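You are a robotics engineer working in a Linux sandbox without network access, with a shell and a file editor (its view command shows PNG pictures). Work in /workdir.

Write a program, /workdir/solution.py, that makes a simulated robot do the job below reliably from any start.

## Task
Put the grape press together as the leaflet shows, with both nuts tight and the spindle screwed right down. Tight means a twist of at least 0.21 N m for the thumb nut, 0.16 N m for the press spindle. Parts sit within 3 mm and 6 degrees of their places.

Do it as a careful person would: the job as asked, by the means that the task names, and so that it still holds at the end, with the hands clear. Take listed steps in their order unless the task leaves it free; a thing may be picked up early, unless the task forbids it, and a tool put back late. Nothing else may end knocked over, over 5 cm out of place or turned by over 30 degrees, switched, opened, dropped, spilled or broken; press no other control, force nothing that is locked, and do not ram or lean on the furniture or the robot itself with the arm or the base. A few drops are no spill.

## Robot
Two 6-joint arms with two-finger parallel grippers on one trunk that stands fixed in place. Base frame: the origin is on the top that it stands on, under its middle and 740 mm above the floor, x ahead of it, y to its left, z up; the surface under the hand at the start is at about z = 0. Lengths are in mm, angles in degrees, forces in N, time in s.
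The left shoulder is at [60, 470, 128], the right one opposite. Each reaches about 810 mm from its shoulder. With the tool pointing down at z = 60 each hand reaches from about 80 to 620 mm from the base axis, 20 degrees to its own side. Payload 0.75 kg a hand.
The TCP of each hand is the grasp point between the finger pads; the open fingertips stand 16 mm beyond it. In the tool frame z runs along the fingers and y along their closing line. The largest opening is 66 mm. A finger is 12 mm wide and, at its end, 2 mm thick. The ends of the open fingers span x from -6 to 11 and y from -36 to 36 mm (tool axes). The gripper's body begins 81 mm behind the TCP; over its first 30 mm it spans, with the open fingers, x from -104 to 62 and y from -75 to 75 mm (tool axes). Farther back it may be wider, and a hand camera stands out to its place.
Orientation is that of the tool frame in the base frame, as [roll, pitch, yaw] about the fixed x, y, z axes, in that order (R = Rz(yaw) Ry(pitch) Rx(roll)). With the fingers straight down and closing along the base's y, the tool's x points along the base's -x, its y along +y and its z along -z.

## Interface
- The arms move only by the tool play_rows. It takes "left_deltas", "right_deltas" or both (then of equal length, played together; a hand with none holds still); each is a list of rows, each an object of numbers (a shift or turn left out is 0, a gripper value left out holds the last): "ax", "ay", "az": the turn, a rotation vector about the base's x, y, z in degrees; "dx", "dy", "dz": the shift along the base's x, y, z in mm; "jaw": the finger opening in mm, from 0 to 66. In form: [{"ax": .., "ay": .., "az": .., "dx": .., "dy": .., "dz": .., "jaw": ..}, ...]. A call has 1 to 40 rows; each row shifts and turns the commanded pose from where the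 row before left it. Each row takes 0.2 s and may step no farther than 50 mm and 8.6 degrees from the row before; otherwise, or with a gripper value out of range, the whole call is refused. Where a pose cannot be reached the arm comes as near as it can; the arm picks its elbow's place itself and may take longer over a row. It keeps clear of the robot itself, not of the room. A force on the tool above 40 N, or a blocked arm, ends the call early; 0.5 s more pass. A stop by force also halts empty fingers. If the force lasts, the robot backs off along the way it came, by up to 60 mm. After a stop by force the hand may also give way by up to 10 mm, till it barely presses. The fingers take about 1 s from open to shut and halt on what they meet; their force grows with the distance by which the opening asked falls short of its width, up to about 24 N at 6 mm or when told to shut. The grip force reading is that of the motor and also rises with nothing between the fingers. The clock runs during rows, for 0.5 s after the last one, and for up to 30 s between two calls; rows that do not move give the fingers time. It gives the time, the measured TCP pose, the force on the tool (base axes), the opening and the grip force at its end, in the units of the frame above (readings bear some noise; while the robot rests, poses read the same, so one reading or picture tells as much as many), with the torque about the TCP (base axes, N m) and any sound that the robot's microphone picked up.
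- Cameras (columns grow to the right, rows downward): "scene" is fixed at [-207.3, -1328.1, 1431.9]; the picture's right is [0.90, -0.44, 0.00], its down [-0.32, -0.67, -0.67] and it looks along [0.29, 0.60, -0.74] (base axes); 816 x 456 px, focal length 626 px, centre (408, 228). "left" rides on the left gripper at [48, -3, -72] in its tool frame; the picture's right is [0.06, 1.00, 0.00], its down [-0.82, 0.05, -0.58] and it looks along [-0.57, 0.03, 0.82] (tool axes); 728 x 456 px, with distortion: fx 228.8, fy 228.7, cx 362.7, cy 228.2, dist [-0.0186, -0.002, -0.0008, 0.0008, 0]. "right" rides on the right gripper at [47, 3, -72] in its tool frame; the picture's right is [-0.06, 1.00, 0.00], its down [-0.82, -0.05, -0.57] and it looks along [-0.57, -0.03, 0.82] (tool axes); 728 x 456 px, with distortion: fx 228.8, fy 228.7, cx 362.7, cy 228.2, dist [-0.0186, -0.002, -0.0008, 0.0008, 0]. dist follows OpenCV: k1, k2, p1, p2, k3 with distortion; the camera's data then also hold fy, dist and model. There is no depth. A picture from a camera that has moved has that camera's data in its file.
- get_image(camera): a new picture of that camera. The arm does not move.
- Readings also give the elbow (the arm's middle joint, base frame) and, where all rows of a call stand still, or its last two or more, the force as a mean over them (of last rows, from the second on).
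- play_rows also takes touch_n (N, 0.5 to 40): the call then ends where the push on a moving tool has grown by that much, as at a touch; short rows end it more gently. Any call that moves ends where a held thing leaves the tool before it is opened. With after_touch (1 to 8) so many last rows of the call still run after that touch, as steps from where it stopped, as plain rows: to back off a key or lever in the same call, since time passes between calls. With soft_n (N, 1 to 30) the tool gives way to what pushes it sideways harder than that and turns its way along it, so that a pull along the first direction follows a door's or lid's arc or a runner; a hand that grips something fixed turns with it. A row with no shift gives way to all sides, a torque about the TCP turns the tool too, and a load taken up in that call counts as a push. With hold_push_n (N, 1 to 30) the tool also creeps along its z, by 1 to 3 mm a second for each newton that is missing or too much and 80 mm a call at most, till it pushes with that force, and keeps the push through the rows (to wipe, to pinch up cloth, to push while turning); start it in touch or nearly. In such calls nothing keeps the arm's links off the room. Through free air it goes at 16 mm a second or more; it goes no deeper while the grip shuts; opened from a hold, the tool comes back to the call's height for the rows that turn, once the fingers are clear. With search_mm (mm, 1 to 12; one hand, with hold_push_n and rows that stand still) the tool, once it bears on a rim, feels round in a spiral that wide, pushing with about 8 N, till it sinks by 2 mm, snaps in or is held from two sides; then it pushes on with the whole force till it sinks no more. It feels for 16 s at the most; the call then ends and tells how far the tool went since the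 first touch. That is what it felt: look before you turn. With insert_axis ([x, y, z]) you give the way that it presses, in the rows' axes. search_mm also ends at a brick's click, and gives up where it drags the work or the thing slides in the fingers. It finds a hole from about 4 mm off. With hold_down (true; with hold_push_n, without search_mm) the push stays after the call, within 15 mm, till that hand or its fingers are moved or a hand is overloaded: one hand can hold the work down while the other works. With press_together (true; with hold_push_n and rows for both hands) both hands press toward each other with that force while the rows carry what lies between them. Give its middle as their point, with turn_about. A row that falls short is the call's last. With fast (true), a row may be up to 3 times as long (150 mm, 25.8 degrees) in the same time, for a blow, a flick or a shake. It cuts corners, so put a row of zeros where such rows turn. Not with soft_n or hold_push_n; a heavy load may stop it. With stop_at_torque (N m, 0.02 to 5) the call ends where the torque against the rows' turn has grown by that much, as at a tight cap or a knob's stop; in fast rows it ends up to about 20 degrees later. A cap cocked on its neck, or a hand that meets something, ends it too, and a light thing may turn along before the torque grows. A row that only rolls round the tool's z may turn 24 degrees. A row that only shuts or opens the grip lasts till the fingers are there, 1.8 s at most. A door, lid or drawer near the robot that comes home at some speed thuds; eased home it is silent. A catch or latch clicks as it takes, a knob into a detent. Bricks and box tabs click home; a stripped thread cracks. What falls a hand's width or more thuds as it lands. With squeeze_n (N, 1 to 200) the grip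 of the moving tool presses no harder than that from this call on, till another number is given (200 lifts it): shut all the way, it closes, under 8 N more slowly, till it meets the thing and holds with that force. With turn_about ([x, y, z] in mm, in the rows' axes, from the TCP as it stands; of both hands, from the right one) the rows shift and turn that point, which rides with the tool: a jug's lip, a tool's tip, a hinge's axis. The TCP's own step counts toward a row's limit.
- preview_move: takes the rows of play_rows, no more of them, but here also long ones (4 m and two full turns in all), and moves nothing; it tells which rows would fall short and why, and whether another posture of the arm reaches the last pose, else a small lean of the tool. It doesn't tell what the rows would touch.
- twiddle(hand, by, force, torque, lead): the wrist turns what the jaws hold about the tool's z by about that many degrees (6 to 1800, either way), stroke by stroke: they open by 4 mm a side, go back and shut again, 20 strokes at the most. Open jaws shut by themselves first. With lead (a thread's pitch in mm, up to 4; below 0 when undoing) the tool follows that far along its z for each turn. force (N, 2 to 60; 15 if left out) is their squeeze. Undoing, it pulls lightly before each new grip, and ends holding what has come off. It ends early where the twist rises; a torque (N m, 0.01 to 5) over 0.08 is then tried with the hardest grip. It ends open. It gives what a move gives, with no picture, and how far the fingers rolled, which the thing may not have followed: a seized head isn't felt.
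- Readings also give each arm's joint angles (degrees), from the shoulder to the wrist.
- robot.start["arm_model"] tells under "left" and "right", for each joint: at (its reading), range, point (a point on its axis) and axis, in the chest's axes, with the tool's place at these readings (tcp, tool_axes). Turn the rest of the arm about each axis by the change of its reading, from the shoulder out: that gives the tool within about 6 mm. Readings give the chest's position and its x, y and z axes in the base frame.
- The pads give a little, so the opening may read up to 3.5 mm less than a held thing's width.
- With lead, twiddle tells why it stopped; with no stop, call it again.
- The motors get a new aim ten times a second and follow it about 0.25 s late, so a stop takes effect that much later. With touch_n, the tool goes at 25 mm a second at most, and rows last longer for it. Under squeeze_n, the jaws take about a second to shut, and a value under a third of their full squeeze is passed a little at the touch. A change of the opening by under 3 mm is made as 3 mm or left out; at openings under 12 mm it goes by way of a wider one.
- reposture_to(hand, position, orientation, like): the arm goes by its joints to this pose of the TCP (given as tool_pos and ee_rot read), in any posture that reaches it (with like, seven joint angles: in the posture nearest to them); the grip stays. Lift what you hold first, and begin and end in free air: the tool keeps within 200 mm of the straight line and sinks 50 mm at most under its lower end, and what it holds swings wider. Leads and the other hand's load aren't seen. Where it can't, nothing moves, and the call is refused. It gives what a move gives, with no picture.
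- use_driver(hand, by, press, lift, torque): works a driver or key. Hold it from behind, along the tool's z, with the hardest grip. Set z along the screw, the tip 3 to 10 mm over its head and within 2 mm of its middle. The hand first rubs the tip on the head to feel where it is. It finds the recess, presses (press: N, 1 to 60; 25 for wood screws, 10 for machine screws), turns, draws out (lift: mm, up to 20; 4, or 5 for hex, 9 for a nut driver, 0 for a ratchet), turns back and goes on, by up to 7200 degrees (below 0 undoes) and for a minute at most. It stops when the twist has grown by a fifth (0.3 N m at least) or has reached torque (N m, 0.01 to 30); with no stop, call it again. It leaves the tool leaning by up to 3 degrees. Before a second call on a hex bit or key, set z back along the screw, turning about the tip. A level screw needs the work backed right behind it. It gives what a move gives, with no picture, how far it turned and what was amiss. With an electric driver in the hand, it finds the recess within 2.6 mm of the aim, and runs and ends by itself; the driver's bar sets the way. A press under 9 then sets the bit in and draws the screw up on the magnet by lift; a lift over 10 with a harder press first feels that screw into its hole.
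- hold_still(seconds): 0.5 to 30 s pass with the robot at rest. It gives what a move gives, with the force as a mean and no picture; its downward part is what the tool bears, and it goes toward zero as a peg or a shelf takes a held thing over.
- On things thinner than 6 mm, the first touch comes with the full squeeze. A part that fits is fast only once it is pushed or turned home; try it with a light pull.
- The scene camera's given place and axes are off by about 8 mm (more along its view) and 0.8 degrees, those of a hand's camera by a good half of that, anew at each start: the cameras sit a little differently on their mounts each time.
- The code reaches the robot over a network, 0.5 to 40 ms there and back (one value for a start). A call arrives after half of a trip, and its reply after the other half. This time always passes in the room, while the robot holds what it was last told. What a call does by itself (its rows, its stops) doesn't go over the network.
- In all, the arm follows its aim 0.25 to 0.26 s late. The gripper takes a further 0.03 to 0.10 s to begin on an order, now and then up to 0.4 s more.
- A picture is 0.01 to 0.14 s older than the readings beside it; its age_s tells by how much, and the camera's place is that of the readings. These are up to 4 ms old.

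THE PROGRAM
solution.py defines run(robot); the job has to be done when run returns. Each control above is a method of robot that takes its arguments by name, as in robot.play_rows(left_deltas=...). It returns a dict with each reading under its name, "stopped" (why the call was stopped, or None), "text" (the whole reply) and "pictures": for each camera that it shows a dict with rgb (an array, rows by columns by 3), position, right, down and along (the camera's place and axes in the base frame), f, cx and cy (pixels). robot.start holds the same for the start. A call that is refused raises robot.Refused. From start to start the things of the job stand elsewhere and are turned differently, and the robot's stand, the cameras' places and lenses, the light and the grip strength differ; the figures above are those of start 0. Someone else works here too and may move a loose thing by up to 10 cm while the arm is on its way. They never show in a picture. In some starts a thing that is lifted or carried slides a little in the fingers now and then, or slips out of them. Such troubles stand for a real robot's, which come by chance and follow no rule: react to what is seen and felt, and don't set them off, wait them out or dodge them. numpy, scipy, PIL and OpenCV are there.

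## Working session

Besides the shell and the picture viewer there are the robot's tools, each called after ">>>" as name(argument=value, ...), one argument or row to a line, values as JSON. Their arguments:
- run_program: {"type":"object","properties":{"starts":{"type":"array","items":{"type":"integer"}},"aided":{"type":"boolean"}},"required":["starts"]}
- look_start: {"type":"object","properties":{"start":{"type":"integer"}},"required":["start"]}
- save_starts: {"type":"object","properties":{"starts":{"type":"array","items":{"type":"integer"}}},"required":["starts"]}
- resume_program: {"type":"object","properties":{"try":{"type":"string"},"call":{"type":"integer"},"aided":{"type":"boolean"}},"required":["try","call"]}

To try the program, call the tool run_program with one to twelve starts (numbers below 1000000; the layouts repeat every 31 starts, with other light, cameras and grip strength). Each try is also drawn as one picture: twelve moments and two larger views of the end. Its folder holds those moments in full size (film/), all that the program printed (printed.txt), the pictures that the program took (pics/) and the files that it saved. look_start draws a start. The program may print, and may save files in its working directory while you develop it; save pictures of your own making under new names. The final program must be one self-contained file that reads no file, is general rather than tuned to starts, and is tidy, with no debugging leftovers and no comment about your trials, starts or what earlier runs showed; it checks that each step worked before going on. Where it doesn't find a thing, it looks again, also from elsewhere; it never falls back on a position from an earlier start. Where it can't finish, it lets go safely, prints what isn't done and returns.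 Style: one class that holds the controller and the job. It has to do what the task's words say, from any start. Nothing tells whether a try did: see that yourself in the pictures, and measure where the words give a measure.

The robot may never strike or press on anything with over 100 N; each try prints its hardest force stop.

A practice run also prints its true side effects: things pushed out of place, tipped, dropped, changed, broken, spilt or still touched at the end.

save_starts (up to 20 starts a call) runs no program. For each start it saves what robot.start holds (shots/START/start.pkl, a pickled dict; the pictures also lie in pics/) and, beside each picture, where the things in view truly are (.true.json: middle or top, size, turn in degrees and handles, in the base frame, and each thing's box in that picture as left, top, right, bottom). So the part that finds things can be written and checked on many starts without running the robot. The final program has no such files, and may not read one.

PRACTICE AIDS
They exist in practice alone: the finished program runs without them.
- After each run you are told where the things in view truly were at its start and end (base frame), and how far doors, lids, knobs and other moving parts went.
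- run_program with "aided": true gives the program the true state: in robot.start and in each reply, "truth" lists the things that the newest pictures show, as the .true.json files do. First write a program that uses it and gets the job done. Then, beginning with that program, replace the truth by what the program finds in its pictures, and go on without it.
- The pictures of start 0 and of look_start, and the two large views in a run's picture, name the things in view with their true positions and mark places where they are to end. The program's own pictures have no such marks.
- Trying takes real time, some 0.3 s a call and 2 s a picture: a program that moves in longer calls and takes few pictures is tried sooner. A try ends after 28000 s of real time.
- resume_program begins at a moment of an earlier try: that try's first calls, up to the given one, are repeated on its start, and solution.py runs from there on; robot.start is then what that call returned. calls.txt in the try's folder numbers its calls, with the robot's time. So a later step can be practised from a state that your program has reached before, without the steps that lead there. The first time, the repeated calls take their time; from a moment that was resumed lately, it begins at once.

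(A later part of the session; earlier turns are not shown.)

```bash
cd /workdir/src; cat a_geo.py b_shape.py c_parts.py
```

```text
"""Puts the grape press together with two arms, guided by the hand cameras.

Lengths are in mm and angles in degrees. A pose is a 4x4 matrix, in the base frame unless said otherwise.
"""
from contextlib import suppress
from functools import cache
from itertools import chain, product
from types import SimpleNamespace as Record

import cv2
import numpy as np
from scipy.optimize import least_squares, linear_sum_assignment
from scipy.spatial.transform import Rotation


# ---------------------------------------------------------------- poses

def frame(place=(0, 0, 0), turn=(0, 0, 0)):
    pose = np.eye(4)
    pose[:3, :3] = cv2.Rodrigues(np.radians(np.array(turn, float)))[0]
    pose[:3, 3] = place
    return pose


def shift(x=0.0, y=0.0, z=0.0):
    return frame((x, y, z))


def about(axis, angle):
    """The turn about the x, y or z axis (0, 1, 2); an array of angles gives an array of poses."""
    pose = np.zeros(np.shape(angle) + (4, 4)) + np.eye(4)
    i, j = (axis + 1) % 3, (axis + 2) % 3
    pose[..., i, i] = pose[..., j, j] = np.cos(np.radians(angle))
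    pose[..., j, i] = np.sin(np.radians(angle))
    pose[..., i, j] = -pose[..., j, i]
    return pose


def pointing(yaw, lean=0.0):
    """A tool that points down, its camera facing yaw and its fingers swung toward there by lean."""
    return about(2, yaw) @ about(1, 180 - lean)


def inverse(pose):
    return np.linalg.inv(pose)


def carry(pose, points):
    return np.asarray(points, float) @ np.swapaxes(pose[..., :3, :3], -1, -2) + (
        pose[..., None, :3, 3] if np.ndim(points) > 1 else pose[..., :3, 3])


def twist(pose):
    """A pose as its shift and its rotation vector."""
    return np.concatenate([pose[..., :3, 3], Rotation.from_matrix(pose[..., :3, :3]).as_rotvec(degrees=True)], -1)


def between(a, b, share):
    turn = frame(turn=share * twist(inverse(a) @ b)[3:])
    return shift(*(share * (b[:3, 3] - a[:3, 3]))) @ a @ turn


def level(pose):
    """The pose set down flat on the table."""
    return shift(*pose[:2, 3]) @ about(2, heading(pose[:, 0]))


def heading(vector):
    return np.degrees(np.arctan2(vector[1], vector[0]))


def tilt(pose):
    return np.degrees(np.arccos(np.clip(pose[2, 2], -1, 1)))


def wrapped(angle, period=360):
    return (angle + period / 2) % period - period / 2


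def length(vectors):
    return np.linalg.norm(vectors, axis=-1)


def apart(a, b):
    """The level distance between two poses."""
    return length(a[:2, 3] - b[:2, 3])


# ---------------------------------------------------------------- the arm
# Joints: waist, shoulder, elbow, forearm roll, wrist pitch, wrist roll.

SHOULDER = {"left": shift(60, 470, 128), "right": shift(60, -470, 128)}
UPPER_ARM, FOREARM, HAND = shift(60, 0, 300), shift(300), shift(200) @ about(1, 90)
JOINT_LOW = {"left": np.array([-75, -95, 24, -120, 15, -168]), "right": np.array([-64, -95, 24, -120, 15, -168])}
JOINT_HIGH = {"left": np.array([64, 66, 165, 120, 121, 168]), "right": np.array([75, 66, 165, 120, 121, 168])}
JOINT_MIDDLE = np.array([0, 10, 70, 0, 90, 0])
# Friction and weight keep a joint off its aim. These are first guesses at the aim's lead while a joint turns back and on,
# and what each mm of reach adds to it, and a heavy part in the hand to that.
LEAD = np.array([[-0.13, -1.0, -0.7, -0.15, -0.3, -0.2], [0.13, -0.2, -0.1, 0.15, 0.15, 0.2]])
LEAD_PER_MM, LOAD_PER_MM = np.array([[[-0.0024], [0]], [[-0.0014], [-0.0007]]]) * (0, 1, 0, 0, 0, 0)
SMALLEST_TURN = np.array([0.04, 0.1, 0.06, 0.25, 0.3, 0.25])
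# A calibration holds six joint offsets, six joint gains, the shoulder's shift and the camera's twist.
CALIBRATION_SPREAD = np.r_[1.5, 1.5, 1.5, 4, 2, 4, [0.006] * 6, 1.5, 1.5, 1.5, 4, 4, 4, 0.5, 0.5, 0.5]


def links(side, joints):
    """The poses of the elbow, the wrist and the tool."""
    q = np.moveaxis(np.asarray(joints, float), -1, 0)
    elbow = SHOULDER[side] @ about(2, q[0]) @ about(1, q[1]) @ UPPER_ARM @ about(1, q[2] - 90)
    wrist = elbow @ about(0, q[3]) @ FOREARM @ about(1, q[4])
    return elbow, wrist, wrist @ about(0, q[5]) @ HAND


def solve(side, tool):
    """The joint angles of a tool pose; beyond reach they are those of the stretched arm."""
    wrist = inverse(SHOULDER[side]) @ tool @ inverse(HAND)
    x, y, z = wrist[:3, 3]
    out, upper, fore = np.hypot(x, y), length(UPPER_ARM[:3, 3]), FOREARM[0, 3]
    span = np.hypot(out, z)
    rise = np.arctan2(z, out) + np.arccos(np.clip((upper ** 2 + span ** 2 - fore ** 2) / (2 * upper * span), -1, 1))
    shoulder = heading(UPPER_ARM[[0, 2], 3]) - np.degrees(rise)
    pitch = -heading((out - upper * np.cos(rise), z - upper * np.sin(rise)))
    m = (about(2, heading((x, y))) @ about(1, pitch)).T @ wrist
    return np.array([heading((x, y)), shoulder, pitch - shoulder + 90, heading((-m[2, 0], m[1, 0])),
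                     np.degrees(np.arccos(np.clip(m[0, 0], -1, 1))), heading((m[0, 2], m[0, 1]))])


def joint_room(side, joints):
    return np.minimum(joints - JOINT_LOW[side], JOINT_HIGH[side] - joints).min(-1)


def joint_errors(joints, calibration):
    return calibration[:6] + calibration[6:12] * (joints - JOINT_MIDDLE)


def true_links(side, joints, calibration):
    return [shift(*calibration[12:15]) @ pose for pose in links(side, joints + joint_errors(joints, calibration))]


def rows_between(pose, goal):
    """Rows that lead from one commanded pose to another, rounded as the robot does it, and the pose they end in."""
    def step():
        return np.r_[goal[:3, 3] - pose[:3, 3], twist(goal @ inverse(pose))[3:]]

    rows = []
    for parts in range(int(max(length(step().reshape(2, 3)) / (49, 8.5))) + 1, 0, -1):
        row = np.r_[(step()[:3] / parts).round(1), (step()[3:] / parts).round(2)]
        pose = frame(pose[:3, 3] + row[:3], row[3:]) @ shift(*-pose[:3, 3]) @ pose
        rows.append(dict(zip(("dx", "dy", "dz", "ax", "ay", "az"), row.tolist())))
    return rows, pose


def calibrated(mounts, sightings):
    """The calibration of each arm and the pan's pose that best explain the sightings of the pan and the fingers.

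    A sighting is a side, its joints (None for the fingers), the pose in the camera frame and its weights."""
    def unpack(values):
        return {"left": values[:21], "right": values[21:42]}, shift(*values[42:44]) @ about(2, values[44])

    def misses(values):
        calibrations, pan = unpack(values)
        cameras = {side: mounts[side] @ frame(own[15:18], own[18:]) for side, own in calibrations.items()}
        errors = [values[:42] / np.tile(CALIBRATION_SPREAD, 2)]
        for (side, of_pan), (joints, seen, weights) in groups.items():
            pose = cameras[side] @ seen
            if of_pan:
                pose = inverse(pan) @ true_links(side, joints, calibrations[side])[2] @ pose
            error = (weights @ twist(inverse(pose))[..., None])[..., 0]
            errors.append((error / (1 + np.square(error).sum(1, keepdims=True) / 30) ** 0.35).ravel())
        return np.concatenate(errors)

    groups, start = {}, np.zeros(45)
    for side, joints, seen, weights in sightings:
        groups.setdefault((side, joints is not None), []).append((joints, seen, weights))
        if joints is not None:
            pan = links(side, joints)[2] @ mounts[side] @ seen
            start[42:] = *pan[:2, 3], heading(pan[:, 0])
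    groups = {key: [np.array(column) for column in zip(*rows)] for key, rows in groups.items()}
    return unpack(least_squares(misses, start, x_scale=np.r_[np.tile(CALIBRATION_SPREAD, 2), 5, 5, 1], ftol=1e-5).x)


# ---------------------------------------------------------------- solids
# A solid is (pose, half sizes, bore): a box where bore is None, else a drum or tube about its z.

def box(x, y, z, pose=np.eye(4)):
    """A box between the given pairs of coordinates."""
    span = np.array([x, y, z], float)
    return pose @ frame(span.mean(1)), np.ptp(span, axis=1) / 2, None


def drum(radius, z, pose=np.eye(4), bore=0.0):
    return box((-radius, radius), (-radius, radius), z, pose)[:2] + (bore,)


def placed(pose, solids):
    return [(pose @ own, half, bore) for own, half, bore in solids]


def gaps(points, solids, horizon=80.0):
    """Each point's distance from the nearest solid, up to the horizon; below zero inside one."""
    nearest = np.full(len(points), horizon)
    low, high = points.min(0) - horizon, points.max(0) + horizon
    for pose, half, bore in solids:
        extent = np.abs(pose[:3, :3]) @ half
        if (pose[:3, 3] + extent < low).any() or (pose[:3, 3] - extent > high).any():
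            continue
        local = np.abs(pose[:3, :3].T @ (points - pose[:3, 3]).T)
        out = local - half[:, None]
        if bore is not None:
            radius = np.hypot(local[0], local[1])
            out = np.stack([np.maximum(radius - half[0], bore - radius) if bore else radius - half[0], out[2]])
        nearest = np.minimum(nearest, np.sqrt((np.maximum(out, 0) ** 2).sum(0)) + np.minimum(out.max(0), 0))
    return nearest


def hidden(eye, points, solids):
    """Which points a solid hides from the eye."""
    distance = length(eye - points)
    rays = (eye - points) / distance[:, None]
    along, blocked = np.full(len(points), 1.0), np.zeros(len(points), bool)
    for _ in range(18):
        gap = gaps(points + np.minimum(along, distance)[:, None] * rays, solids)
        blocked |= gap < -0.05
        along += np.maximum(gap, 1 + 0.12 * along)
    return blocked


# ---------------------------------------------------------------- edges
# Edges are rows of a point and the unit tangent there.

def line(a, b, step=2.5):
    a, b = np.array(a, float), np.array(b, float)
    size = length(b - a)
    along = np.linspace(min(1.5 / size, 0.25), 1 - min(1.5 / size, 0.25), int(np.clip(size / step, 3, 30)))
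    return np.c_[a + along[:, None] * (b - a), np.tile((b - a) / size, (len(along), 1))]


def circle(radius, z, x=0.0, y=0.0):
    angle = np.linspace(0, 2 * np.pi, int(np.clip(2.5 * radius, 12, 90)), endpoint=False)
    cos, sin = np.cos(angle), np.sin(angle)
    return np.c_[x + radius * cos, y + radius * sin, 0 * cos + z, -sin, cos, 0 * cos]


def rectangle(x, y, z):
    corners = [(x, y, z), (-x, y, z), (-x, -y, z), (x, -y, z)]
    return np.vstack([line(corners[k - 1], corners[k]) for k in range(4)])


def uprights(x, y, z):
    return np.vstack([line((i * x, j * y, z[0]), (i * x, j * y, z[1])) for i, j in product((-1, 1), (-1, 1))])


def moved(pose, edges):
    return np.c_[carry(pose, edges[:, :3]), edges[:, 3:] @ pose[:3, :3].T]


def flanks(solid, eye):
    """The two straight outlines of a drum as the eye sees it."""
    pose, (radius, _, half), _ = solid
    x, y, _ = carry(inverse(pose), eye)
    spread = np.degrees(np.arccos(min(radius / np.hypot(x, y), 1)))
    side = line((radius, 0, -half), (radius, 0, half))
    return np.vstack([moved(pose @ about(2, heading((x, y)) + turn), side) for turn in (-spread, spread)])


def outline(centre, radius, eye):
    """A ball as the eye sees it."""
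    x, y, z = eye - centre
    return moved(shift(*centre) @ about(2, heading((x, y))) @ about(1, heading((z, np.hypot(x, y)))), circle(radius, 0))


# ---------------------------------------------------------------- shapes

def shape(solids, edges, drums=(), balls=(), period=0, patch=None):
    """A thing's solids and what shows of it: sharp edges, the flanks of drums and the outlines of balls.

    It looks the same after a turn by period about its z (0: by any). The patch is a tint, a height and the
    flat figure by which it is found on the table."""
    return Record(solids=list(solids), edges=np.vstack(edges), drums=list(drums), balls=list(balls), period=period,
                  patch=patch, rest=np.eye(4), thread=None)


def joined(members):
    """Several shapes, each given with its pose, as one."""
    return shape([solid for own, pose in members for solid in placed(pose, own.solids)],
                 [moved(pose, own.edges) for own, pose in members],
                 [solid for own, pose in members for solid in placed(pose, own.drums)],
                 [(carry(pose, centre), radius) for own, pose in members for centre, radius in own.balls])


def visible_edges(own, eye):
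    edges = np.vstack([own.edges] + [flanks(solid, eye) for solid in own.drums]
                      + [outline(centre, radius, eye) for centre, radius in own.balls])
    return edges[~hidden(eye, edges[:, :3], own.solids)]


# ---------------------------------------------------------------- the parts
# Each part's origin is the middle of its underside, as it stands in the press.

FLOOR, RING_TOP, POST_TOP, STUD_TOP, POCKET_RADIUS, POST_RADIUS = 24.0, 38.0, 156.0, 188.0, 70.45, 115.0
PLATE_SEAT, HOOP_SEAT, BEAM_SEAT, NUT_SEAT, SPINDLE_SEAT = 40.5, 100.0, 150.0, 170.0, 127.0
FLAT = (-20, 20)


def pan_shape():
    tangent = np.tan(np.radians(15))
    pocket = np.vstack([line((57.8, -57.8 * tangent, RING_TOP), (57.8, 57.8 * tangent, RING_TOP), 6),
                        line((82.15, -82.15 * tangent, RING_TOP), (82.15, 82.15 * tangent, RING_TOP), 8),
                        moved(shift(POCKET_RADIUS), rectangle(6.4, 14.3, RING_TOP))[::2]])
    rim = np.vstack([circle(95.3, RING_TOP), circle(100.4, RING_TOP)])
    edges = [moved(about(2, 30 * k), pocket) for k in range(12)]
    edges.append(rim[(np.abs(rim[:, 1]) > 18) & ((np.abs(rim[:, 0]) > 20) | (rim[:, 1] > 0))])
    solids = [drum(83.6, (0, RING_TOP), bore=58.3), drum(100.5, (0, RING_TOP), bore=95.3), drum(100, (0, FLOOR)),
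              box((-17.4, 17.4), (-121, -100), (10, RING_TOP))]
    posts = []
    for side in (-1, 1):
        post = shift(side * POST_RADIUS)
        edges += [line((side * 17.4, -101, RING_TOP), (side * 17.4, -121, RING_TOP)),
                  moved(post, rectangle(16, 15.7, RING_TOP - 1.8))]
        solids.append(box((-16, 16), (-15.6, 15.6), (0, RING_TOP - 1.9), post))
        posts += [drum(7.5, (RING_TOP, POST_TOP), post), drum(4, (POST_TOP, STUD_TOP), post)]
    patch = [drum(101, FLAT), box((-131, 131), (-15, 15), FLAT), box((-17, 17), (-121, 0), FLAT)]
    return shape(solids + posts, edges, posts, period=360, patch=("red", RING_TOP, patch))


def turned_shape(steps, tint, bore=None):
    """A stack of drums, each given by its radius and the height of its top."""
    tops = [0] + [top for _, top in steps]
    drums = [drum(radius, (tops[k], top)) for k, (radius, top) in enumerate(steps)]
    edges = [circle(radius, z) for k, (radius, top) in enumerate(steps) for z in (tops[k], top)]
    edges += [circle(bore, tops[-1])] if bore else []
    return shape(drums, edges, drums, patch=(tint, max(steps)[1], [drum(max(steps)[0], FLAT)]))


def brick_shape(x, y, height, period, tint, more=()):
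    return shape([box((-x, x), (-y, y), (0, height))],
                 [rectangle(x, y, height), rectangle(x, y, 0), uprights(x, y, (0, height)), *more],
                 period=period, patch=(tint, height, [box((-x, x), (-y, y), FLAT)]))


def beam_shape():
    beam = brick_shape(131.8, 15.8, 20, 180, "red", [circle(14, 28), circle(6.2, 28)]
                       + [circle(4.5, 20, side * POST_RADIUS) for side in (-1, 1)])
    beam.drums = [drum(14, (20, 28))]
    beam.solids += beam.drums
    return beam


def spindle_shape():
    bar = shift(z=BAR_HEIGHT) @ about(0, 90)
    drums = [drum(4.7, (1, 21)), drum(5.7, (23, 51)), drum(13.2, (51, 79.5)), drum(4.35, (-41, 41), bar)]
    knobs = [drum(5, (side * 43, side * 53), bar) for side in (-1, 1)]
    return shape(drums + knobs, 2 * [circle(13.2, 51), circle(13.2, 79.5), circle(3.4, 0)], drums,
                 2 * [((0, side * 48, BAR_HEIGHT), 8) for side in (-1, 1)], 180)


def at_rest(own, rest, period, patch):
    """A shape as it lies on the table; rest is its pose there."""
    lying = joined([(own, rest)])
    lying.period, lying.patch, lying.rest = period, patch, rest
    return lying


BAR_HEIGHT = 70.0
PAN, BEAM, SPINDLE = pan_shape(), beam_shape(), spindle_shape()
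DRAIN = turned_shape([(56.5, 12), (8.4, 33.3)], "warm")
PLATE = turned_shape([(62.5, 12), (16.9, 82), (12, 85)], "warm")
NUT = turned_shape([(8, 4), (15, 14)], "warm", 4.1)
HOOP = shape([drum(84, (0, 18), bore=80), drum(84, (14, 18), bore=65.2)], [circle(84, 18), circle(65.2, 18), circle(84, 0)],
             period=30, patch=("dark", 18, [drum(84, FLAT, bore=65)]))
STAVE = shape([box((-14, 14), (-6, 6), (2.3, 87.7)), box((-12.55, 12.55), (-4.55, 4.55), (0, 90))],
              [rectangle(12.55, 4.55, 90), rectangle(14, 6, 87.7), rectangle(14, 6, 2.3), uprights(14, 6, (2.3, 87.7))],
              period=180)
RACK = brick_shape(72, 45, 25.5, 180, "warm")
SLOTS = [shift(x, y, 6) for x, y in product((-46, 0, 46), (-27, 27))]
POCKETS = [about(2, 30 * k) @ shift(POCKET_RADIUS, 0, FLOOR) @ about(2, 90) for k in range(12)]
FULL_RACK = at_rest(joined([(RACK, np.eye(4))] + [(STAVE, slot) for slot in SLOTS]), np.eye(4), 180, RACK.patch)
BLOCK = brick_shape(29.7, 29.7, 59.5, 90, "warm", [circle(7.2, 59.5)])
SPINDLE_REST = shift(z=13.2) @ about(1, 90) @ shift(z=-BAR_HEIGHT)
LYING_SPINDLE = at_rest(SPINDLE, SPINDLE_REST, 360, ("dark", 13, [drum(7.5, FLAT, shift(0, y)) for y in (-48, 48)]))
LYING_STAVES = [at_rest(STAVE, shift(z=z) @ about(2, yaw) @ about(axis, 90) @ shift(z=-45), 180,
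                        ("warm", 2 * z, [box((-45, 45), (-y, y), FLAT)])) for axis, yaw, y, z in ((0, 90, 14, 6), (1, 0, 6, 14))]
SHEET = shift(z=1) @ about(1, -60) @ shift(150.5)
LEAFLET = shape([box((-150, 150), (-211, 211), (-20, 0), SHEET)], [moved(SHEET, rectangle(150.5, 211.5, 0))], period=50,
                patch=("pale", 12, [box((7, 40), (-211, 211), FLAT)]))


def finger_shape(gap):
    """The outlines of the fingertips, in the tool frame."""
    outlines = (((-0.4, 0, 16), (9.1, 0, 16)), ((9.1, 2.3, 16), (14.6, 12, -9.1)), ((-0.4, 0, 16), (-17.2, 4.8, -28.5)))
    return shape([], [line(*(np.add(ends, (0, gap / 2 - 0.1, 0)) * (1, side, 1)), 1.5)
                      for ends in outlines for side in (-1, 1)])
```

```bash
cd /workdir/src; cat d_see.py e_hand.py
```

```text
# ---------------------------------------------------------------- pictures

def finger_shadow(gap):
    """Sets of points in the tool frame whose hulls cover the fingers and their carriages in the hand camera's picture."""
    blade = [(9.5, -1, 18), (-8, -1, 18), (9.5, 4, 18), (16, 14, -9), (23, 25, -33), (-30, 2, -45), (-30, 5, -80), (0, 7, -66)]
    carriage = [(27, 12, -42), (27, 200, -42), (-20, 200, -80), (-30, 5, -80)]
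    return [np.add(points, (0, gap / 2, 0)) * (1, side, 1) for points in (blade, carriage) for side in (-1, 1)]


def make_view(picture, camera, tool, gap):
    view = Record(pose=camera, eye=camera[:3, 3], image=cv2.GaussianBlur(picture["rgb"].astype(np.float32), (0, 0), 0.6),
                  focal=np.array([picture["f"], picture.get("fy", picture["f"])]),
                  centre=np.array([picture["cx"], picture["cy"]]), lens=picture.get("dist", np.zeros(5)))
    cover = np.zeros(view.image.shape[:2], np.uint8)
    for finger in finger_shadow(gap):
        local = carry(inverse(camera) @ tool, finger)
        pixels = local[:, :2] / np.maximum(local[:, 2:], 2) * view.focal + view.centre
        cv2.fillConvexPoly(cover, cv2.convexHull(pixels.astype(np.int32)), 1)
    cover[[0, -1]] = cover[:, [0, -1]] = 1
    view.free = cv2.dilate(cover, np.ones((5, 5), np.uint8)) == 0
    return view


def project(view, points):
    local = (points - view.eye) @ view.pose[:3, :3]
    x, y = np.clip(np.moveaxis(local[..., :2] / np.maximum(local[..., 2:], 1e-3), -1, 0), -2.4, 2.4)
    k1, k2, p1, p2 = view.lens[:4]
    square = x * x + y * y
    radial = 1 + k1 * square + k2 * square ** 2
    return view.centre + view.focal * np.stack([x * radial + 2 * p1 * x * y + p2 * (square + 2 * x * x),
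                                                y * radial + 2 * p2 * x * y + p1 * (square + 2 * y * y)], -1)


def sample(image, pixels, smooth=cv2.INTER_LINEAR):
    return cv2.remap(image, pixels.astype(np.float32), None, smooth, borderMode=cv2.BORDER_REPLICATE)


def cell(view, pixels):
    """The row and column of each pixel, or of the nearest one in the picture."""
    return tuple(np.moveaxis(np.clip(pixels[..., ::-1].round(), 0, np.array(view.free.shape) - 1).astype(int), -1, 0))


def in_sight(view, pixels):
    return view.free[cell(view, pixels)]


def seek_edges(view, edges, radius):
    """Looks across each edge for a step in colour; gives its pixel, the direction of search and the step's sign (0: none)."""
    pixels = project(view, edges[:, :3])
    along = project(view, edges[:, :3] + 0.2 * edges[:, 3:]) - pixels
    along /= length(along)[:, None] + 1e-9
    across = along[:, ::-1] * (-1, 1)
    steps = np.arange(-radius - 1, radius + 1.1, 0.5)
    track = pixels[:, None] + steps[:, None] * across[:, None]
    colour = sum(sample(view.image, track + k * along[:, None], cv2.INTER_CUBIC) for k in (-1, 0, 1)) / 3
    change = colour[:, 2:] - colour[:, :-2]
    slope = length(change)
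    before, middle, after = slope[:, :-2], slope[:, 1:-1], slope[:, 2:]
    strength = middle / np.sqrt(colour[:, 2:-2].mean(2).clip(0) / 100 + 0.2)
    appeal = np.sqrt(strength) * ((middle >= before) & (middle > after)) * np.exp(-(steps[2:-2] / radius) ** 2)
    best = np.arange(len(edges)), appeal.argmax(1)
    curve = np.minimum(before - 2 * middle + after, -1e-6)[best]
    found = pixels + (steps[2:-2][best[1]] + np.clip(0.25 * (before - after)[best] / curve, -0.5, 0.5))[:, None] * across
    real = (appeal[best] > 0) & (strength[best] > 4) & in_sight(view, found)
    return found, across, real * np.sign(change[:, 1:-1][best].sum(1))


def fit(view, own, guess, spread, others=(), start=None, radii=(7, 5, 3.5, 2.5, 2)):
    """Lays a shape's edges on the picture. spread is the doubt in the guess, as a twist in the shape's frame."""
    pose, stiffness = guess if start is None else start, np.diag(1 / np.square(spread))
    nudges = np.array([frame(step[:3], step[3:]) for step in np.eye(7, 6, -1) * 0.01])
    for radius in radii:
        if radius in (radii[0], radii[-2]):
            whole = visible_edges(own, carry(inverse(pose), view.eye))
            edges = whole[in_sight(view, project(view, carry(pose, whole[:, :3])))]
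            if len(edges) and len(others):
                edges = edges[~hidden(view.eye, carry(pose, edges[:, :3]), others)]
            if len(edges) < 10:
                return NO_FIT
        found, across, sign = seek_edges(view, moved(pose, edges), radius)
        scale = max(0.45, radius / 5)
        for _ in range(3):
            misses = ((project(view, carry(pose @ nudges, edges[:, :3])) - found) * across).sum(-1)
            miss, slopes = misses[0], (misses[1:] - misses[0]) / 0.01
            weights = np.abs(sign) / (scale ** 2 + miss ** 2) * min(0.2, 20 / len(edges))
            weighted = slopes * weights
            weighted -= np.outer(weighted @ sign, weights * sign) / (weights.sum() + 11)   # blur may swell what is bright
            information = weighted @ slopes.T
            step = -np.linalg.solve(information + stiffness, weighted @ miss + stiffness @ twist(inverse(guess) @ pose))
            pose = pose @ frame(step[:3], step[3:])
    return Record(pose=pose, match=np.mean(np.abs(sign) * np.exp(-(miss / 0.8) ** 2)), share=len(edges) / len(whole),
                  information=information, frame=pose, doubt=np.linalg.inv(information + stiffness))


NO_FIT = Record(pose=None, match=0.0, share=0.0)
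LOOSE = (40, 40, 30, 6, 6, 10)
PLAN_STEP = 3.0
PLAN = np.stack(np.meshgrid(np.arange(-110, 780, PLAN_STEP), np.arange(-780, 790, PLAN_STEP), indexing="ij"), -1)


def covered(view, solids):
    """The pixels in which the solids show."""
    cover = np.zeros(view.free.shape, np.uint8)
    for pose, half, bore in solids:
        rim = circle(1, 1)[:, :3] if bore is not None else np.array(list(product((-1, 1), (-1, 1), (1,))))
        corners = np.vstack([rim, -rim]) * (half + 2)
        points = carry(pose, (corners + np.linspace(0, 1, 5)[:, None, None, None] * (corners[:, None] - corners)).reshape(-1, 3))
        points = points[(points - view.eye) @ view.pose[:3, 2] > 0.35 * length(points - view.eye)]
        if len(points):
            cv2.fillConvexPoly(cover, cv2.convexHull(project(view, points).astype(np.int32)), 1)
    return cover > 0


def grain(image):
    """The slope of a picture as complex numbers of doubled angle, so that an edge reads alike from both sides."""
    slope = np.atleast_3d(cv2.Sobel(image, -1, 1, 0) + 1j * cv2.Sobel(image, -1, 0, 1)) / 8
    return (slope ** 2).sum(2)


def plan_view(view, height, others):
    """The picture laid on a level plane: each spot's tints and grain, and whether it is seen."""
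    pixels = project(view, np.dstack([PLAN, np.full(PLAN.shape[:2], height)]))
    seen = in_sight(view, pixels) & (length(PLAN - view.eye[:2]) < 1.7 * (view.eye[2] - height))
    if seen.sum() < 200:
        return None
    rows, columns = (np.flatnonzero(seen.any(axis)) for axis in (1, 0))
    window = slice(rows[0], rows[-1] + 1), slice(columns[0], columns[-1] + 1)
    pixels, seen = pixels[window], seen[window]
    colour = sample(view.image, pixels) + 4
    tints = colour[seen] / colour[seen].mean(1, keepdims=True)
    colour /= np.median(tints[np.ptp(tints, axis=1) <= np.median(np.ptp(tints, axis=1))], axis=0)
    red, green, blue = np.moveaxis(colour, -1, 0)
    reddish = np.clip((1 - green / red - 0.42) / 0.12, 0, 1)
    coloured = np.clip((1 - blue / red - 0.11) / 0.1, 0, 1)
    ground = cv2.morphologyEx(cv2.blur(red * seen, (3, 3)), cv2.MORPH_CLOSE, np.ones((17, 17), np.uint8)) + 1
    slope = grain(np.log(colour))
    return dict(spots=PLAN[window], seen=seen * (1 - sample(covered(view, others).astype(np.float32), pixels)),
                red=reddish, warm=coloured * (1 - reddish), coloured=coloured, grain=slope / (np.abs(slope) + 0.003),
                dark=np.clip((1 - red / ground - 0.12) / 0.4, 0, 1) * (1 - coloured),
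                pale=np.clip((red / np.median(red[seen]) - 1.15) / 0.2, 0, 1) * (1 - coloured))


def likely_places(view, own, count, others=()):
    """Poses on the table at which the shape's patch of colour and its outline best match the picture."""
    tint, height, patch = own.patch
    plan = plan_view(view, height, others)
    if plan is None:
        return []

    def mean(layer, weights, total=None):
        weights = (weights / (total or weights.sum())).astype(np.float32)
        return cv2.filter2D((layer * plan["seen"]).astype(np.float32), -1, weights, borderType=cv2.BORDER_CONSTANT)

    reach = int(max(length(pose[:2, 3]) + length(half[:2]) for pose, half, _ in patch) / PLAN_STEP) + 8
    grid = np.mgrid[-reach:reach + 1, -reach:reach + 1, 0:1].reshape(3, -1).T * PLAN_STEP
    yaws = np.arange(-own.period / 2, own.period / 2, 180 / reach) if own.period else [0.0]
    scores = []
    for yaw in yaws:
        figure, body = (gaps(carry(shift(z=z) @ about(2, -yaw), grid), solids).reshape(2 * reach + 1, -1)
                        for z, solids in ((0, patch), (height - 2, own.solids)))
        inner, outer, rim = figure < -1, (figure > 3) & (figure < 13), grain(np.clip(0.5 - body / PLAN_STEP, 0, 1))
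        seen = mean(1, inner)
        score = mean(plan[tint], inner) - 0.5 * mean(plan[tint if tint in ("dark", "pale") else "coloured"], outer)
        score += sum(mean(part(plan["grain"]), part(rim), np.abs(rim).sum()) for part in (np.real, np.imag))
        scores.append(score / np.maximum(seen, 0.8) * (seen > 0.4) * (mean(plan[tint], inner) > 0.3))
    scores, places = np.array(scores), []
    while len(places) < count and scores.max() > 0.7:
        turn, row, column = np.unravel_index(scores.argmax(), scores.shape)
        spot = plan["spots"][row, column]
        place = shift(*spot) @ about(2, yaws[turn])
        places += [place] * fits_in(own, place, others)
        alike = np.abs(wrapped(np.subtract(yaws, yaws[turn]), own.period or 360)) < 40
        scores[alike[:, None, None] & (length(plan["spots"] - spot) < 20)] = 0
    return places


def left_edge(views):
    """The y of the table's left edge, the longest line along x out there; 0 if none shows."""
    lines, seen = np.zeros((2, PLAN.shape[1]))
    for plan in filter(None, (plan_view(view, 0, ROBOT) for view in views)):
        first = np.searchsorted(PLAN[0, :, 1], plan["spots"][0, 0, 1])
        columns, plain = slice(first, first + plan["seen"].shape[1]), 1 - cv2.dilate(plan["red"], np.ones((7, 7)))
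        lines[columns] += (plan["grain"].real * plan["seen"] * plain).sum(0)
        seen[columns] += plan["seen"].sum(0)
    shares = lines / (seen + 30) * (PLAN[0, :, 1] > 500)
    return PLAN[0, shares.argmax(), 1] * (shares.max() > 0.2)


def edge_distances(view, known):
    """For each of eight directions, each pixel's distance from an edge that the known shape does not explain."""
    image, explained = cv2.GaussianBlur(view.image, (0, 0), 0.8), np.zeros(view.free.shape, np.uint8)
    for pixel in project(view, visible_edges(known, view.eye)[:, :3]):
        cv2.circle(explained, pixel.round().astype(int).tolist(), 2, 1, -1)
    edges, angle = (cv2.Canny(image.astype(np.uint8), 16, 32) > 0) & view.free & (explained == 0), np.angle(grain(image))
    return np.array([cv2.distanceTransform(1 - np.uint8(edges & (np.cos(angle - way * np.pi / 4) > 0.8)), cv2.DIST_L2, 3)
                     for way in range(8)])


def fallen(own, last, solids, random, count=40000):
    """Poses in which a shape may have come down from its last one: straight below, or any way up on what is around."""
    body = random.choice(skin(own.solids)[:, :3], 60)
    grid = np.mgrid[-270:270:3, -270:270:3, 0:1].reshape(3, -1).T + last[:3, 3] * (1, 1, 0)
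    skyline = np.zeros(len(grid))
    for pose, half, bore in solids:
        under = gaps(grid + (0, 0, pose[2, 3]), [(pose, half, bore)]) < -2
        skyline = np.maximum(skyline, under * (pose[2, 3] + np.abs(pose[2, :3]) @ half))
    poses = np.tile(np.eye(4), (count, 1, 1))
    poses[:, :3, :3] = Rotation.from_quat(random.normal(size=(count, 4))).as_matrix()
    poses[:, :2, 3] = last[:2, 3] + random.normal(size=(count, 2)) * 55 - carry(poses, body).mean(1)[:, :2]
    points = carry(poses, body)
    cells = np.clip((points[..., :2] - grid[0, :2]) / 3 + 0.5, 0, 179).astype(int) @ (180, 1)
    poses[:, 2, 3] = (skyline[cells] - points[..., 2]).max(1)
    return np.vstack([poses, [shift(z=-drop) @ last for drop in range(0, 150, 2)]])


def climb(views, own, poses, random):
    """Shifts the best of many poses till the shape's edges meet those of the views; gives a few that differ."""
    centre = shift(*own.edges[:, :3].mean(0))
    edges = random.choice(np.vstack([visible_edges(own, 200 * np.array(eye)) for eye in product((-1, 1), repeat=3)]), 50)

    def scores(trials, blur):
        total = 0
        for view in views:
            pixels = project(view, carry(trials, edges[:, :3]))
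            x, y = np.moveaxis(project(view, carry(trials, edges[:, :3] + edges[:, 3:])) - pixels, -1, 0)
            way = np.round(np.arctan2(x, -y) * 8 / np.pi).astype(int) % 8
            total += np.exp(-view.distances[(way, *cell(view, pixels))] / blur).mean(-1)
        return total

    for count, blur in ((500, 9), (300, 7), (200, 5), (140, 4), (100, 3), (80, 2.5), (60, 2), (60, 1.5)):
        poses = poses[np.argsort(-scores(poses, blur))[:count]]
        steps = [frame(step[:3], 1.4 * step[3:]) for step in random.normal(size=(24, 6)) * blur * np.linspace(0, 0.8, 24)[:, None]]
        trials = poses[:, None] @ centre @ steps @ inverse(centre)
        poses = trials[np.arange(count), scores(trials, blur).argmax(1)]
    chosen = []
    for pose in poses[np.argsort(-scores(poses, blur))]:
        if all(length((pose @ centre - other @ centre)[:3, 3]) > 8 for other in chosen):
            chosen.append(pose)
    return chosen[:6]


def best_fit(view, own, guess, spread, tries, others=(), pivot=np.eye(4), enough=0.72):
    """Fits from the guess and from poses scattered round it; gives the best match.

    spread is a twist in the frame pivot, which is given in the shape's frame."""
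    own, guess = joined([(own, inverse(pivot))]), guess @ pivot
    random, best = np.random.default_rng(0), NO_FIT
    for attempt in range(tries):
        offset = random.normal(size=6) * np.minimum(spread, (5, 5, 5, 3, 3, 3)) * min(attempt / 3, 1)
        result = fit(view, own, guess, spread, others, start=guess @ frame(offset[:3], offset[3:]))
        best = max(best, result, key=merit)
        if best.match > enough:
            break
    if best is not NO_FIT:
        best.pose = best.pose @ inverse(pivot)
    return best


def merit(result):
    return result.match * min(result.share / 0.5, 1)


def doubt_at(pose, result):
    """The covariance of a fit, as that of a twist in the frame of this pose."""
    relative = inverse(pose) @ result.frame
    levers = np.array([twist(relative @ frame(step[:3], step[3:]) @ inverse(relative)) for step in 0.01 * np.eye(6)]) / 0.01
    return levers.T @ result.doubt @ levers + np.diag(np.square([0.1] * 3 + [0.05] * 3))


def fused(part, base, part_again, base_again, eye):
    """The poses of a part and its base from one view, bettered by how the two stand to each other in a second view.

    The second view is from the eye, and farther off: it tells little about the part's turn and distance."""
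    news = twist(inverse(part.pose) @ base.pose @ inverse(base_again.pose) @ part_again.pose)
    doubts = [doubt_at(part.pose, part), doubt_at(part.pose, base)]
    ray = np.r_[carry(inverse(part_again.pose), eye), 0, 0, 0] / 40
    vague = np.outer(ray, ray) + np.diag(np.square([0.4] * 3 + [4] * 3))
    weighed = np.linalg.solve(sum(doubts) + doubt_at(part_again.pose, part_again) + doubt_at(part_again.pose, base_again) + vague, news)
    own, other = (part.pose @ frame(step[:3], step[3:]) for step in (doubts[0] @ weighed, -doubts[1] @ weighed))
    return own, other @ inverse(part.pose) @ base.pose


def right_way_round(views, pan):
    """The pan's ring looks alike after each twelfth of a turn; this gives the turn that also suits its posts and spout."""
    results = [[fit(view, PAN, pan @ about(2, turn), (3, 3, 3, 1, 1, 1), radii=(4, 2.5, 2)) for turn in range(0, 360, 30)]
               for view in views]
    return 30 * np.sum([[(result.match - 0.45) * result.share for result in row] for row in results], axis=0).argmax()


def sighting(view, result):
    """A fit as the thing's pose in the camera frame, with the matrix that weighs a miss of it."""
    seen = inverse(view.pose) @ result.pose
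    wobble = np.array([twist(inverse(seen) @ frame(w[:3], w[3:]) @ seen) for w in np.diag([0.5] * 3 + [0.1] * 3)])
    doubt = np.linalg.inv(result.information + 1e-4 * np.eye(6)) + wobble.T @ wobble
    return seen, np.linalg.cholesky(np.linalg.inv(doubt)).T


# ---------------------------------------------------------------- the hand and its grasps
# Balls are rows of a centre and a radius.

PAD, TIPS = np.array([3.5, 0, 10]), np.array([2.5, 0, 16])   # the middle of the pads and of their ends, in the tool frame
WIDE = 66.0
FINGER_SECTIONS = np.array([(-70, -22, 22, 9, 28), (-45, -30, 28, 6, 25), (-20, -15, 17, 3, 16), (0, -7, 12.5, 1, 8),
                            (16, -2, 9.5, 0, 2.2)])   # at each z: from x, to x, from y, to y
BODY = np.array([(x, y, -92, 13) for x in (-17, 17) for y in range(-68, 69, 17)]
                + [(x, y, -104, 21) for x in (-50, -72, -94) for y in (-12, 12)]
                + [(52, 0, -86, 17), (62, 0, -108, 24), (-45, 0, -135, 32), (0, 0, -135, 45), (0, 0, -190, 42)], float)
FOREARM_BALLS = np.array([(x, 0, 0, 36) for x in range(0, 300, 40)], float)
ROBOT = [drum(52, (0, 900))] + [drum(radius, (0, top), shift(60, side * 470))
                                for side in (-1, 1) for radius, top in ((118, 45), (92, 120), (82, 165))]


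@cache
def hand_balls(gap):
    """The hand, with a margin that grows toward the wrist."""
    balls = []
    for z in (16, 10, 3, -5, -14, -24, -35, -46, -58, -70):
        x0, x1, y0, y1 = (np.interp(z, FINGER_SECTIONS[:, 0], column) for column in FINGER_SECTIONS.T[1:])
        balls += [(x, side * (gap / 2 + y), z, 0)
                  for x, y, side in product(np.linspace(x0, x1, 2 + int((x1 - x0) / 14)), (y0, y1), (-1, 1))]
    balls = np.vstack([balls, BODY])
    balls[:, 3] += np.clip(-0.05 * balls[:, 2], 0, 5)
    return balls


def hand_solids(gap):
    return [box((-115, 75), (-82, 82), (-190, -75))] + [
        box((x0, x1), (-gap / 2 - y, gap / 2 + y), z) for x0, x1, y, z in ((-30, 28, 28, (-75, -20)), (-15, 17, 16, (-20, 0)),
                                                                          (-7, 13, 8, (0, 16)))]


def skin(solids):
    """Balls of no radius along the solids' outer lines."""
    balls = []
    for pose, (x, y, z), bore in solids:
        edges = [circle(x, height)[::2] for height in np.linspace(-z, z, 2 + int(z / 7))] if bore is not None else [
            rectangle(x, y, -z)[::2], rectangle(x, y, z)[::2], uprights(x, y, (-z, z))[::4]]
        balls.append(carry(pose, np.vstack(edges)[:, :3]))
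    return np.pad(np.vstack(balls), ((0, 0), (0, 1)))


def room(poses, balls, solids, table=True):
    """For each pose, how far the balls that ride on it are from the solids and from the table."""
    points = carry(poses, balls[:, :3])
    nearest = gaps(points.reshape(-1, 3), solids).reshape(points.shape[:-1])
    return ((np.minimum(nearest, points[..., 2]) if table else nearest) - balls[:, 3]).min(-1)


def fits_in(own, pose, others):
    """Whether a shape can be at this pose among the other solids, given how roughly they are known."""
    return bool(room(pose, skin(own.solids), [*others, *ROBOT], table=False) > -9)


def grasp(point, width, yaw=0, lean=0, roll=0, cost=0.0):
    """The pads' middle at a point of a part, with the hand leaning about the closing line and rolled across it."""
    return Record(pose=shift(*point) @ pointing(yaw, lean) @ about(0, roll) @ shift(*-PAD), width=width, lean=lean,
                  cost=cost + abs(lean) / 20 + (lean < 0) * 0.3)


def leaning(x, y, tips, width, leans, yaw=0, cost=0.0):
    """Grasps whose fingertips reach down to the height tips."""
    return [grasp((x, y, tips + 6 * (np.cos(np.radians(lean)) + np.sin(np.radians(abs(lean))))), width, yaw, lean, cost=cost)
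            for lean in leans]


LEANS = (0, 10, 20, 30, 42, -12, -24, -36, -46)
STAVE.grasps = (leaning(0, 0, 71, 12, LEANS[:8]) + leaning(0, 0, 78, 12, (0, 10), cost=1.5)
                + leaning(0, 0, 73, 28, LEANS[:8], 90, cost=1.0) + leaning(0, 0, 68, 12, (48, 60, -48, -60), cost=1.0)
                + leaning(0, -4, 68, 28, (48, 60), 90, cost=1.0) + leaning(0, 4, 68, 28, (-48, -60), 90, cost=1.0))
DRAIN.grasps = leaning(0, 0, 16, 17, LEANS)
PLATE.grasps = leaning(0, 0, 60, 34, LEANS)
HOOP.grasps = leaning(0, 74.6, 9.5, 19, LEANS) + leaning(0, -74.6, 9.5, 19, LEANS)
BEAM.grasps = leaning(0, 0, 4, 32, LEANS) + [hold for yaw in (30, 60, 120, 150) for hold in leaning(0, 0, 21.5, 28, LEANS[:4], yaw, 7)]
NUT.grasps = leaning(0, 0, 4, 30, LEANS) + leaning(0, 0, 4, 30, (3, 6), cost=3)
# The spindle is taken by its bar. The grasps on its shank serve to move it out of a corner.
SPINDLE.grasps = [grasp((0, -26, BAR_HEIGHT), 9, yaw, lean, side * roll, cost=(yaw < 0) * 0.7)
                  for yaw, lean, roll, side in product((90, -90), (0, 20, -20), (52, 66, 90, 115, 128), (-1, 1))]
SPINDLE.grasps += [grasp((0, 0, 38), 11.5, 0, side * lean, roll)
                   for (lean, roll), side in product([*product((90, 112), (0, -20, 20, -38, 38)), (130, -25), (130, 25), (142, 0)], (-1, 1))]
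# Threads: the heights at which a part begins to screw and is down; the fingertips' height on it, with its slack; the width at
# which it is turned; how far the fingers open and lift between strokes; and the twist in N m at which it is tight.
NUT.thread = Record(start=177.5, seat=NUT_SEAT, pitch=1.25, turns=6, grip=6.8, slack=1.8, width=30, opening=40, lift=0, tight=0.21)
SPINDLE.thread = Record(start=139.5, seat=SPINDLE_SEAT, pitch=2.0, turns=7, grip=65, slack=4, width=26, opening=45, lift=24, tight=0.16)


def camera_on(target, distance, turn):
    """The tool pose with this turn from which the camera sees the target well above the fingers."""
    return shift(*(target - carry(turn, np.array([48, 0, -72]) + distance * np.array([-0.12, 0, 1])))) @ turn


def symmetries(own):
    """The turns that leave a shape as it was."""
    turns = [about(2, turn) for turn in range(0, 360, own.period or 15)]
    return turns + [turn @ shift(z=90) @ about(0, 180) for turn in turns if own is STAVE]


def target(base, seat, depth):
    """A place for a part: its seat on a base (None: the table) and how deep it enters there."""
    return Record(base=base, seat=seat, depth=depth)


def seat_of(place):
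    return place.seat if place.base is None else place.base.pose @ place.seat


# Views of the pan for the calibration: swing, lean and roll of the hand, and the camera's distance.
PAN_VIEWS = ((0, 15, 0, 330), (-40, 25, 60, 330), (0, 15, 120, 310), (0, 35, 0, 360), (40, 25, -60, 330), (0, 15, -120, 310),
             (0, 0, -20, 290), (60, 25, 0, 340), (-60, 25, 20, 340), (0, 10, 75, 300), (0, 10, -75, 300), (0, 25, 0, 420))


Setback = RuntimeError   # a step went wrong; it may be tried again
MOST_SETBACKS = 10   # in a row


def looks_of(own):
    """The ways in which a loose shape may lie on the table."""
    return LYING_STAVES if own is STAVE else [LYING_SPINDLE] if own is SPINDLE else [own]


STOCK = (("right", "rack", RACK), ("left", "rack", RACK), ("left", "hoop", HOOP), ("left", "beam", BEAM),
         ("left", "thumb nut", NUT), ("left", "thumb nut", NUT), ("right", "pressing plate", PLATE),
         ("right", "block", BLOCK), ("right", "spindle", SPINDLE), ("right", "drain board", DRAIN))
```

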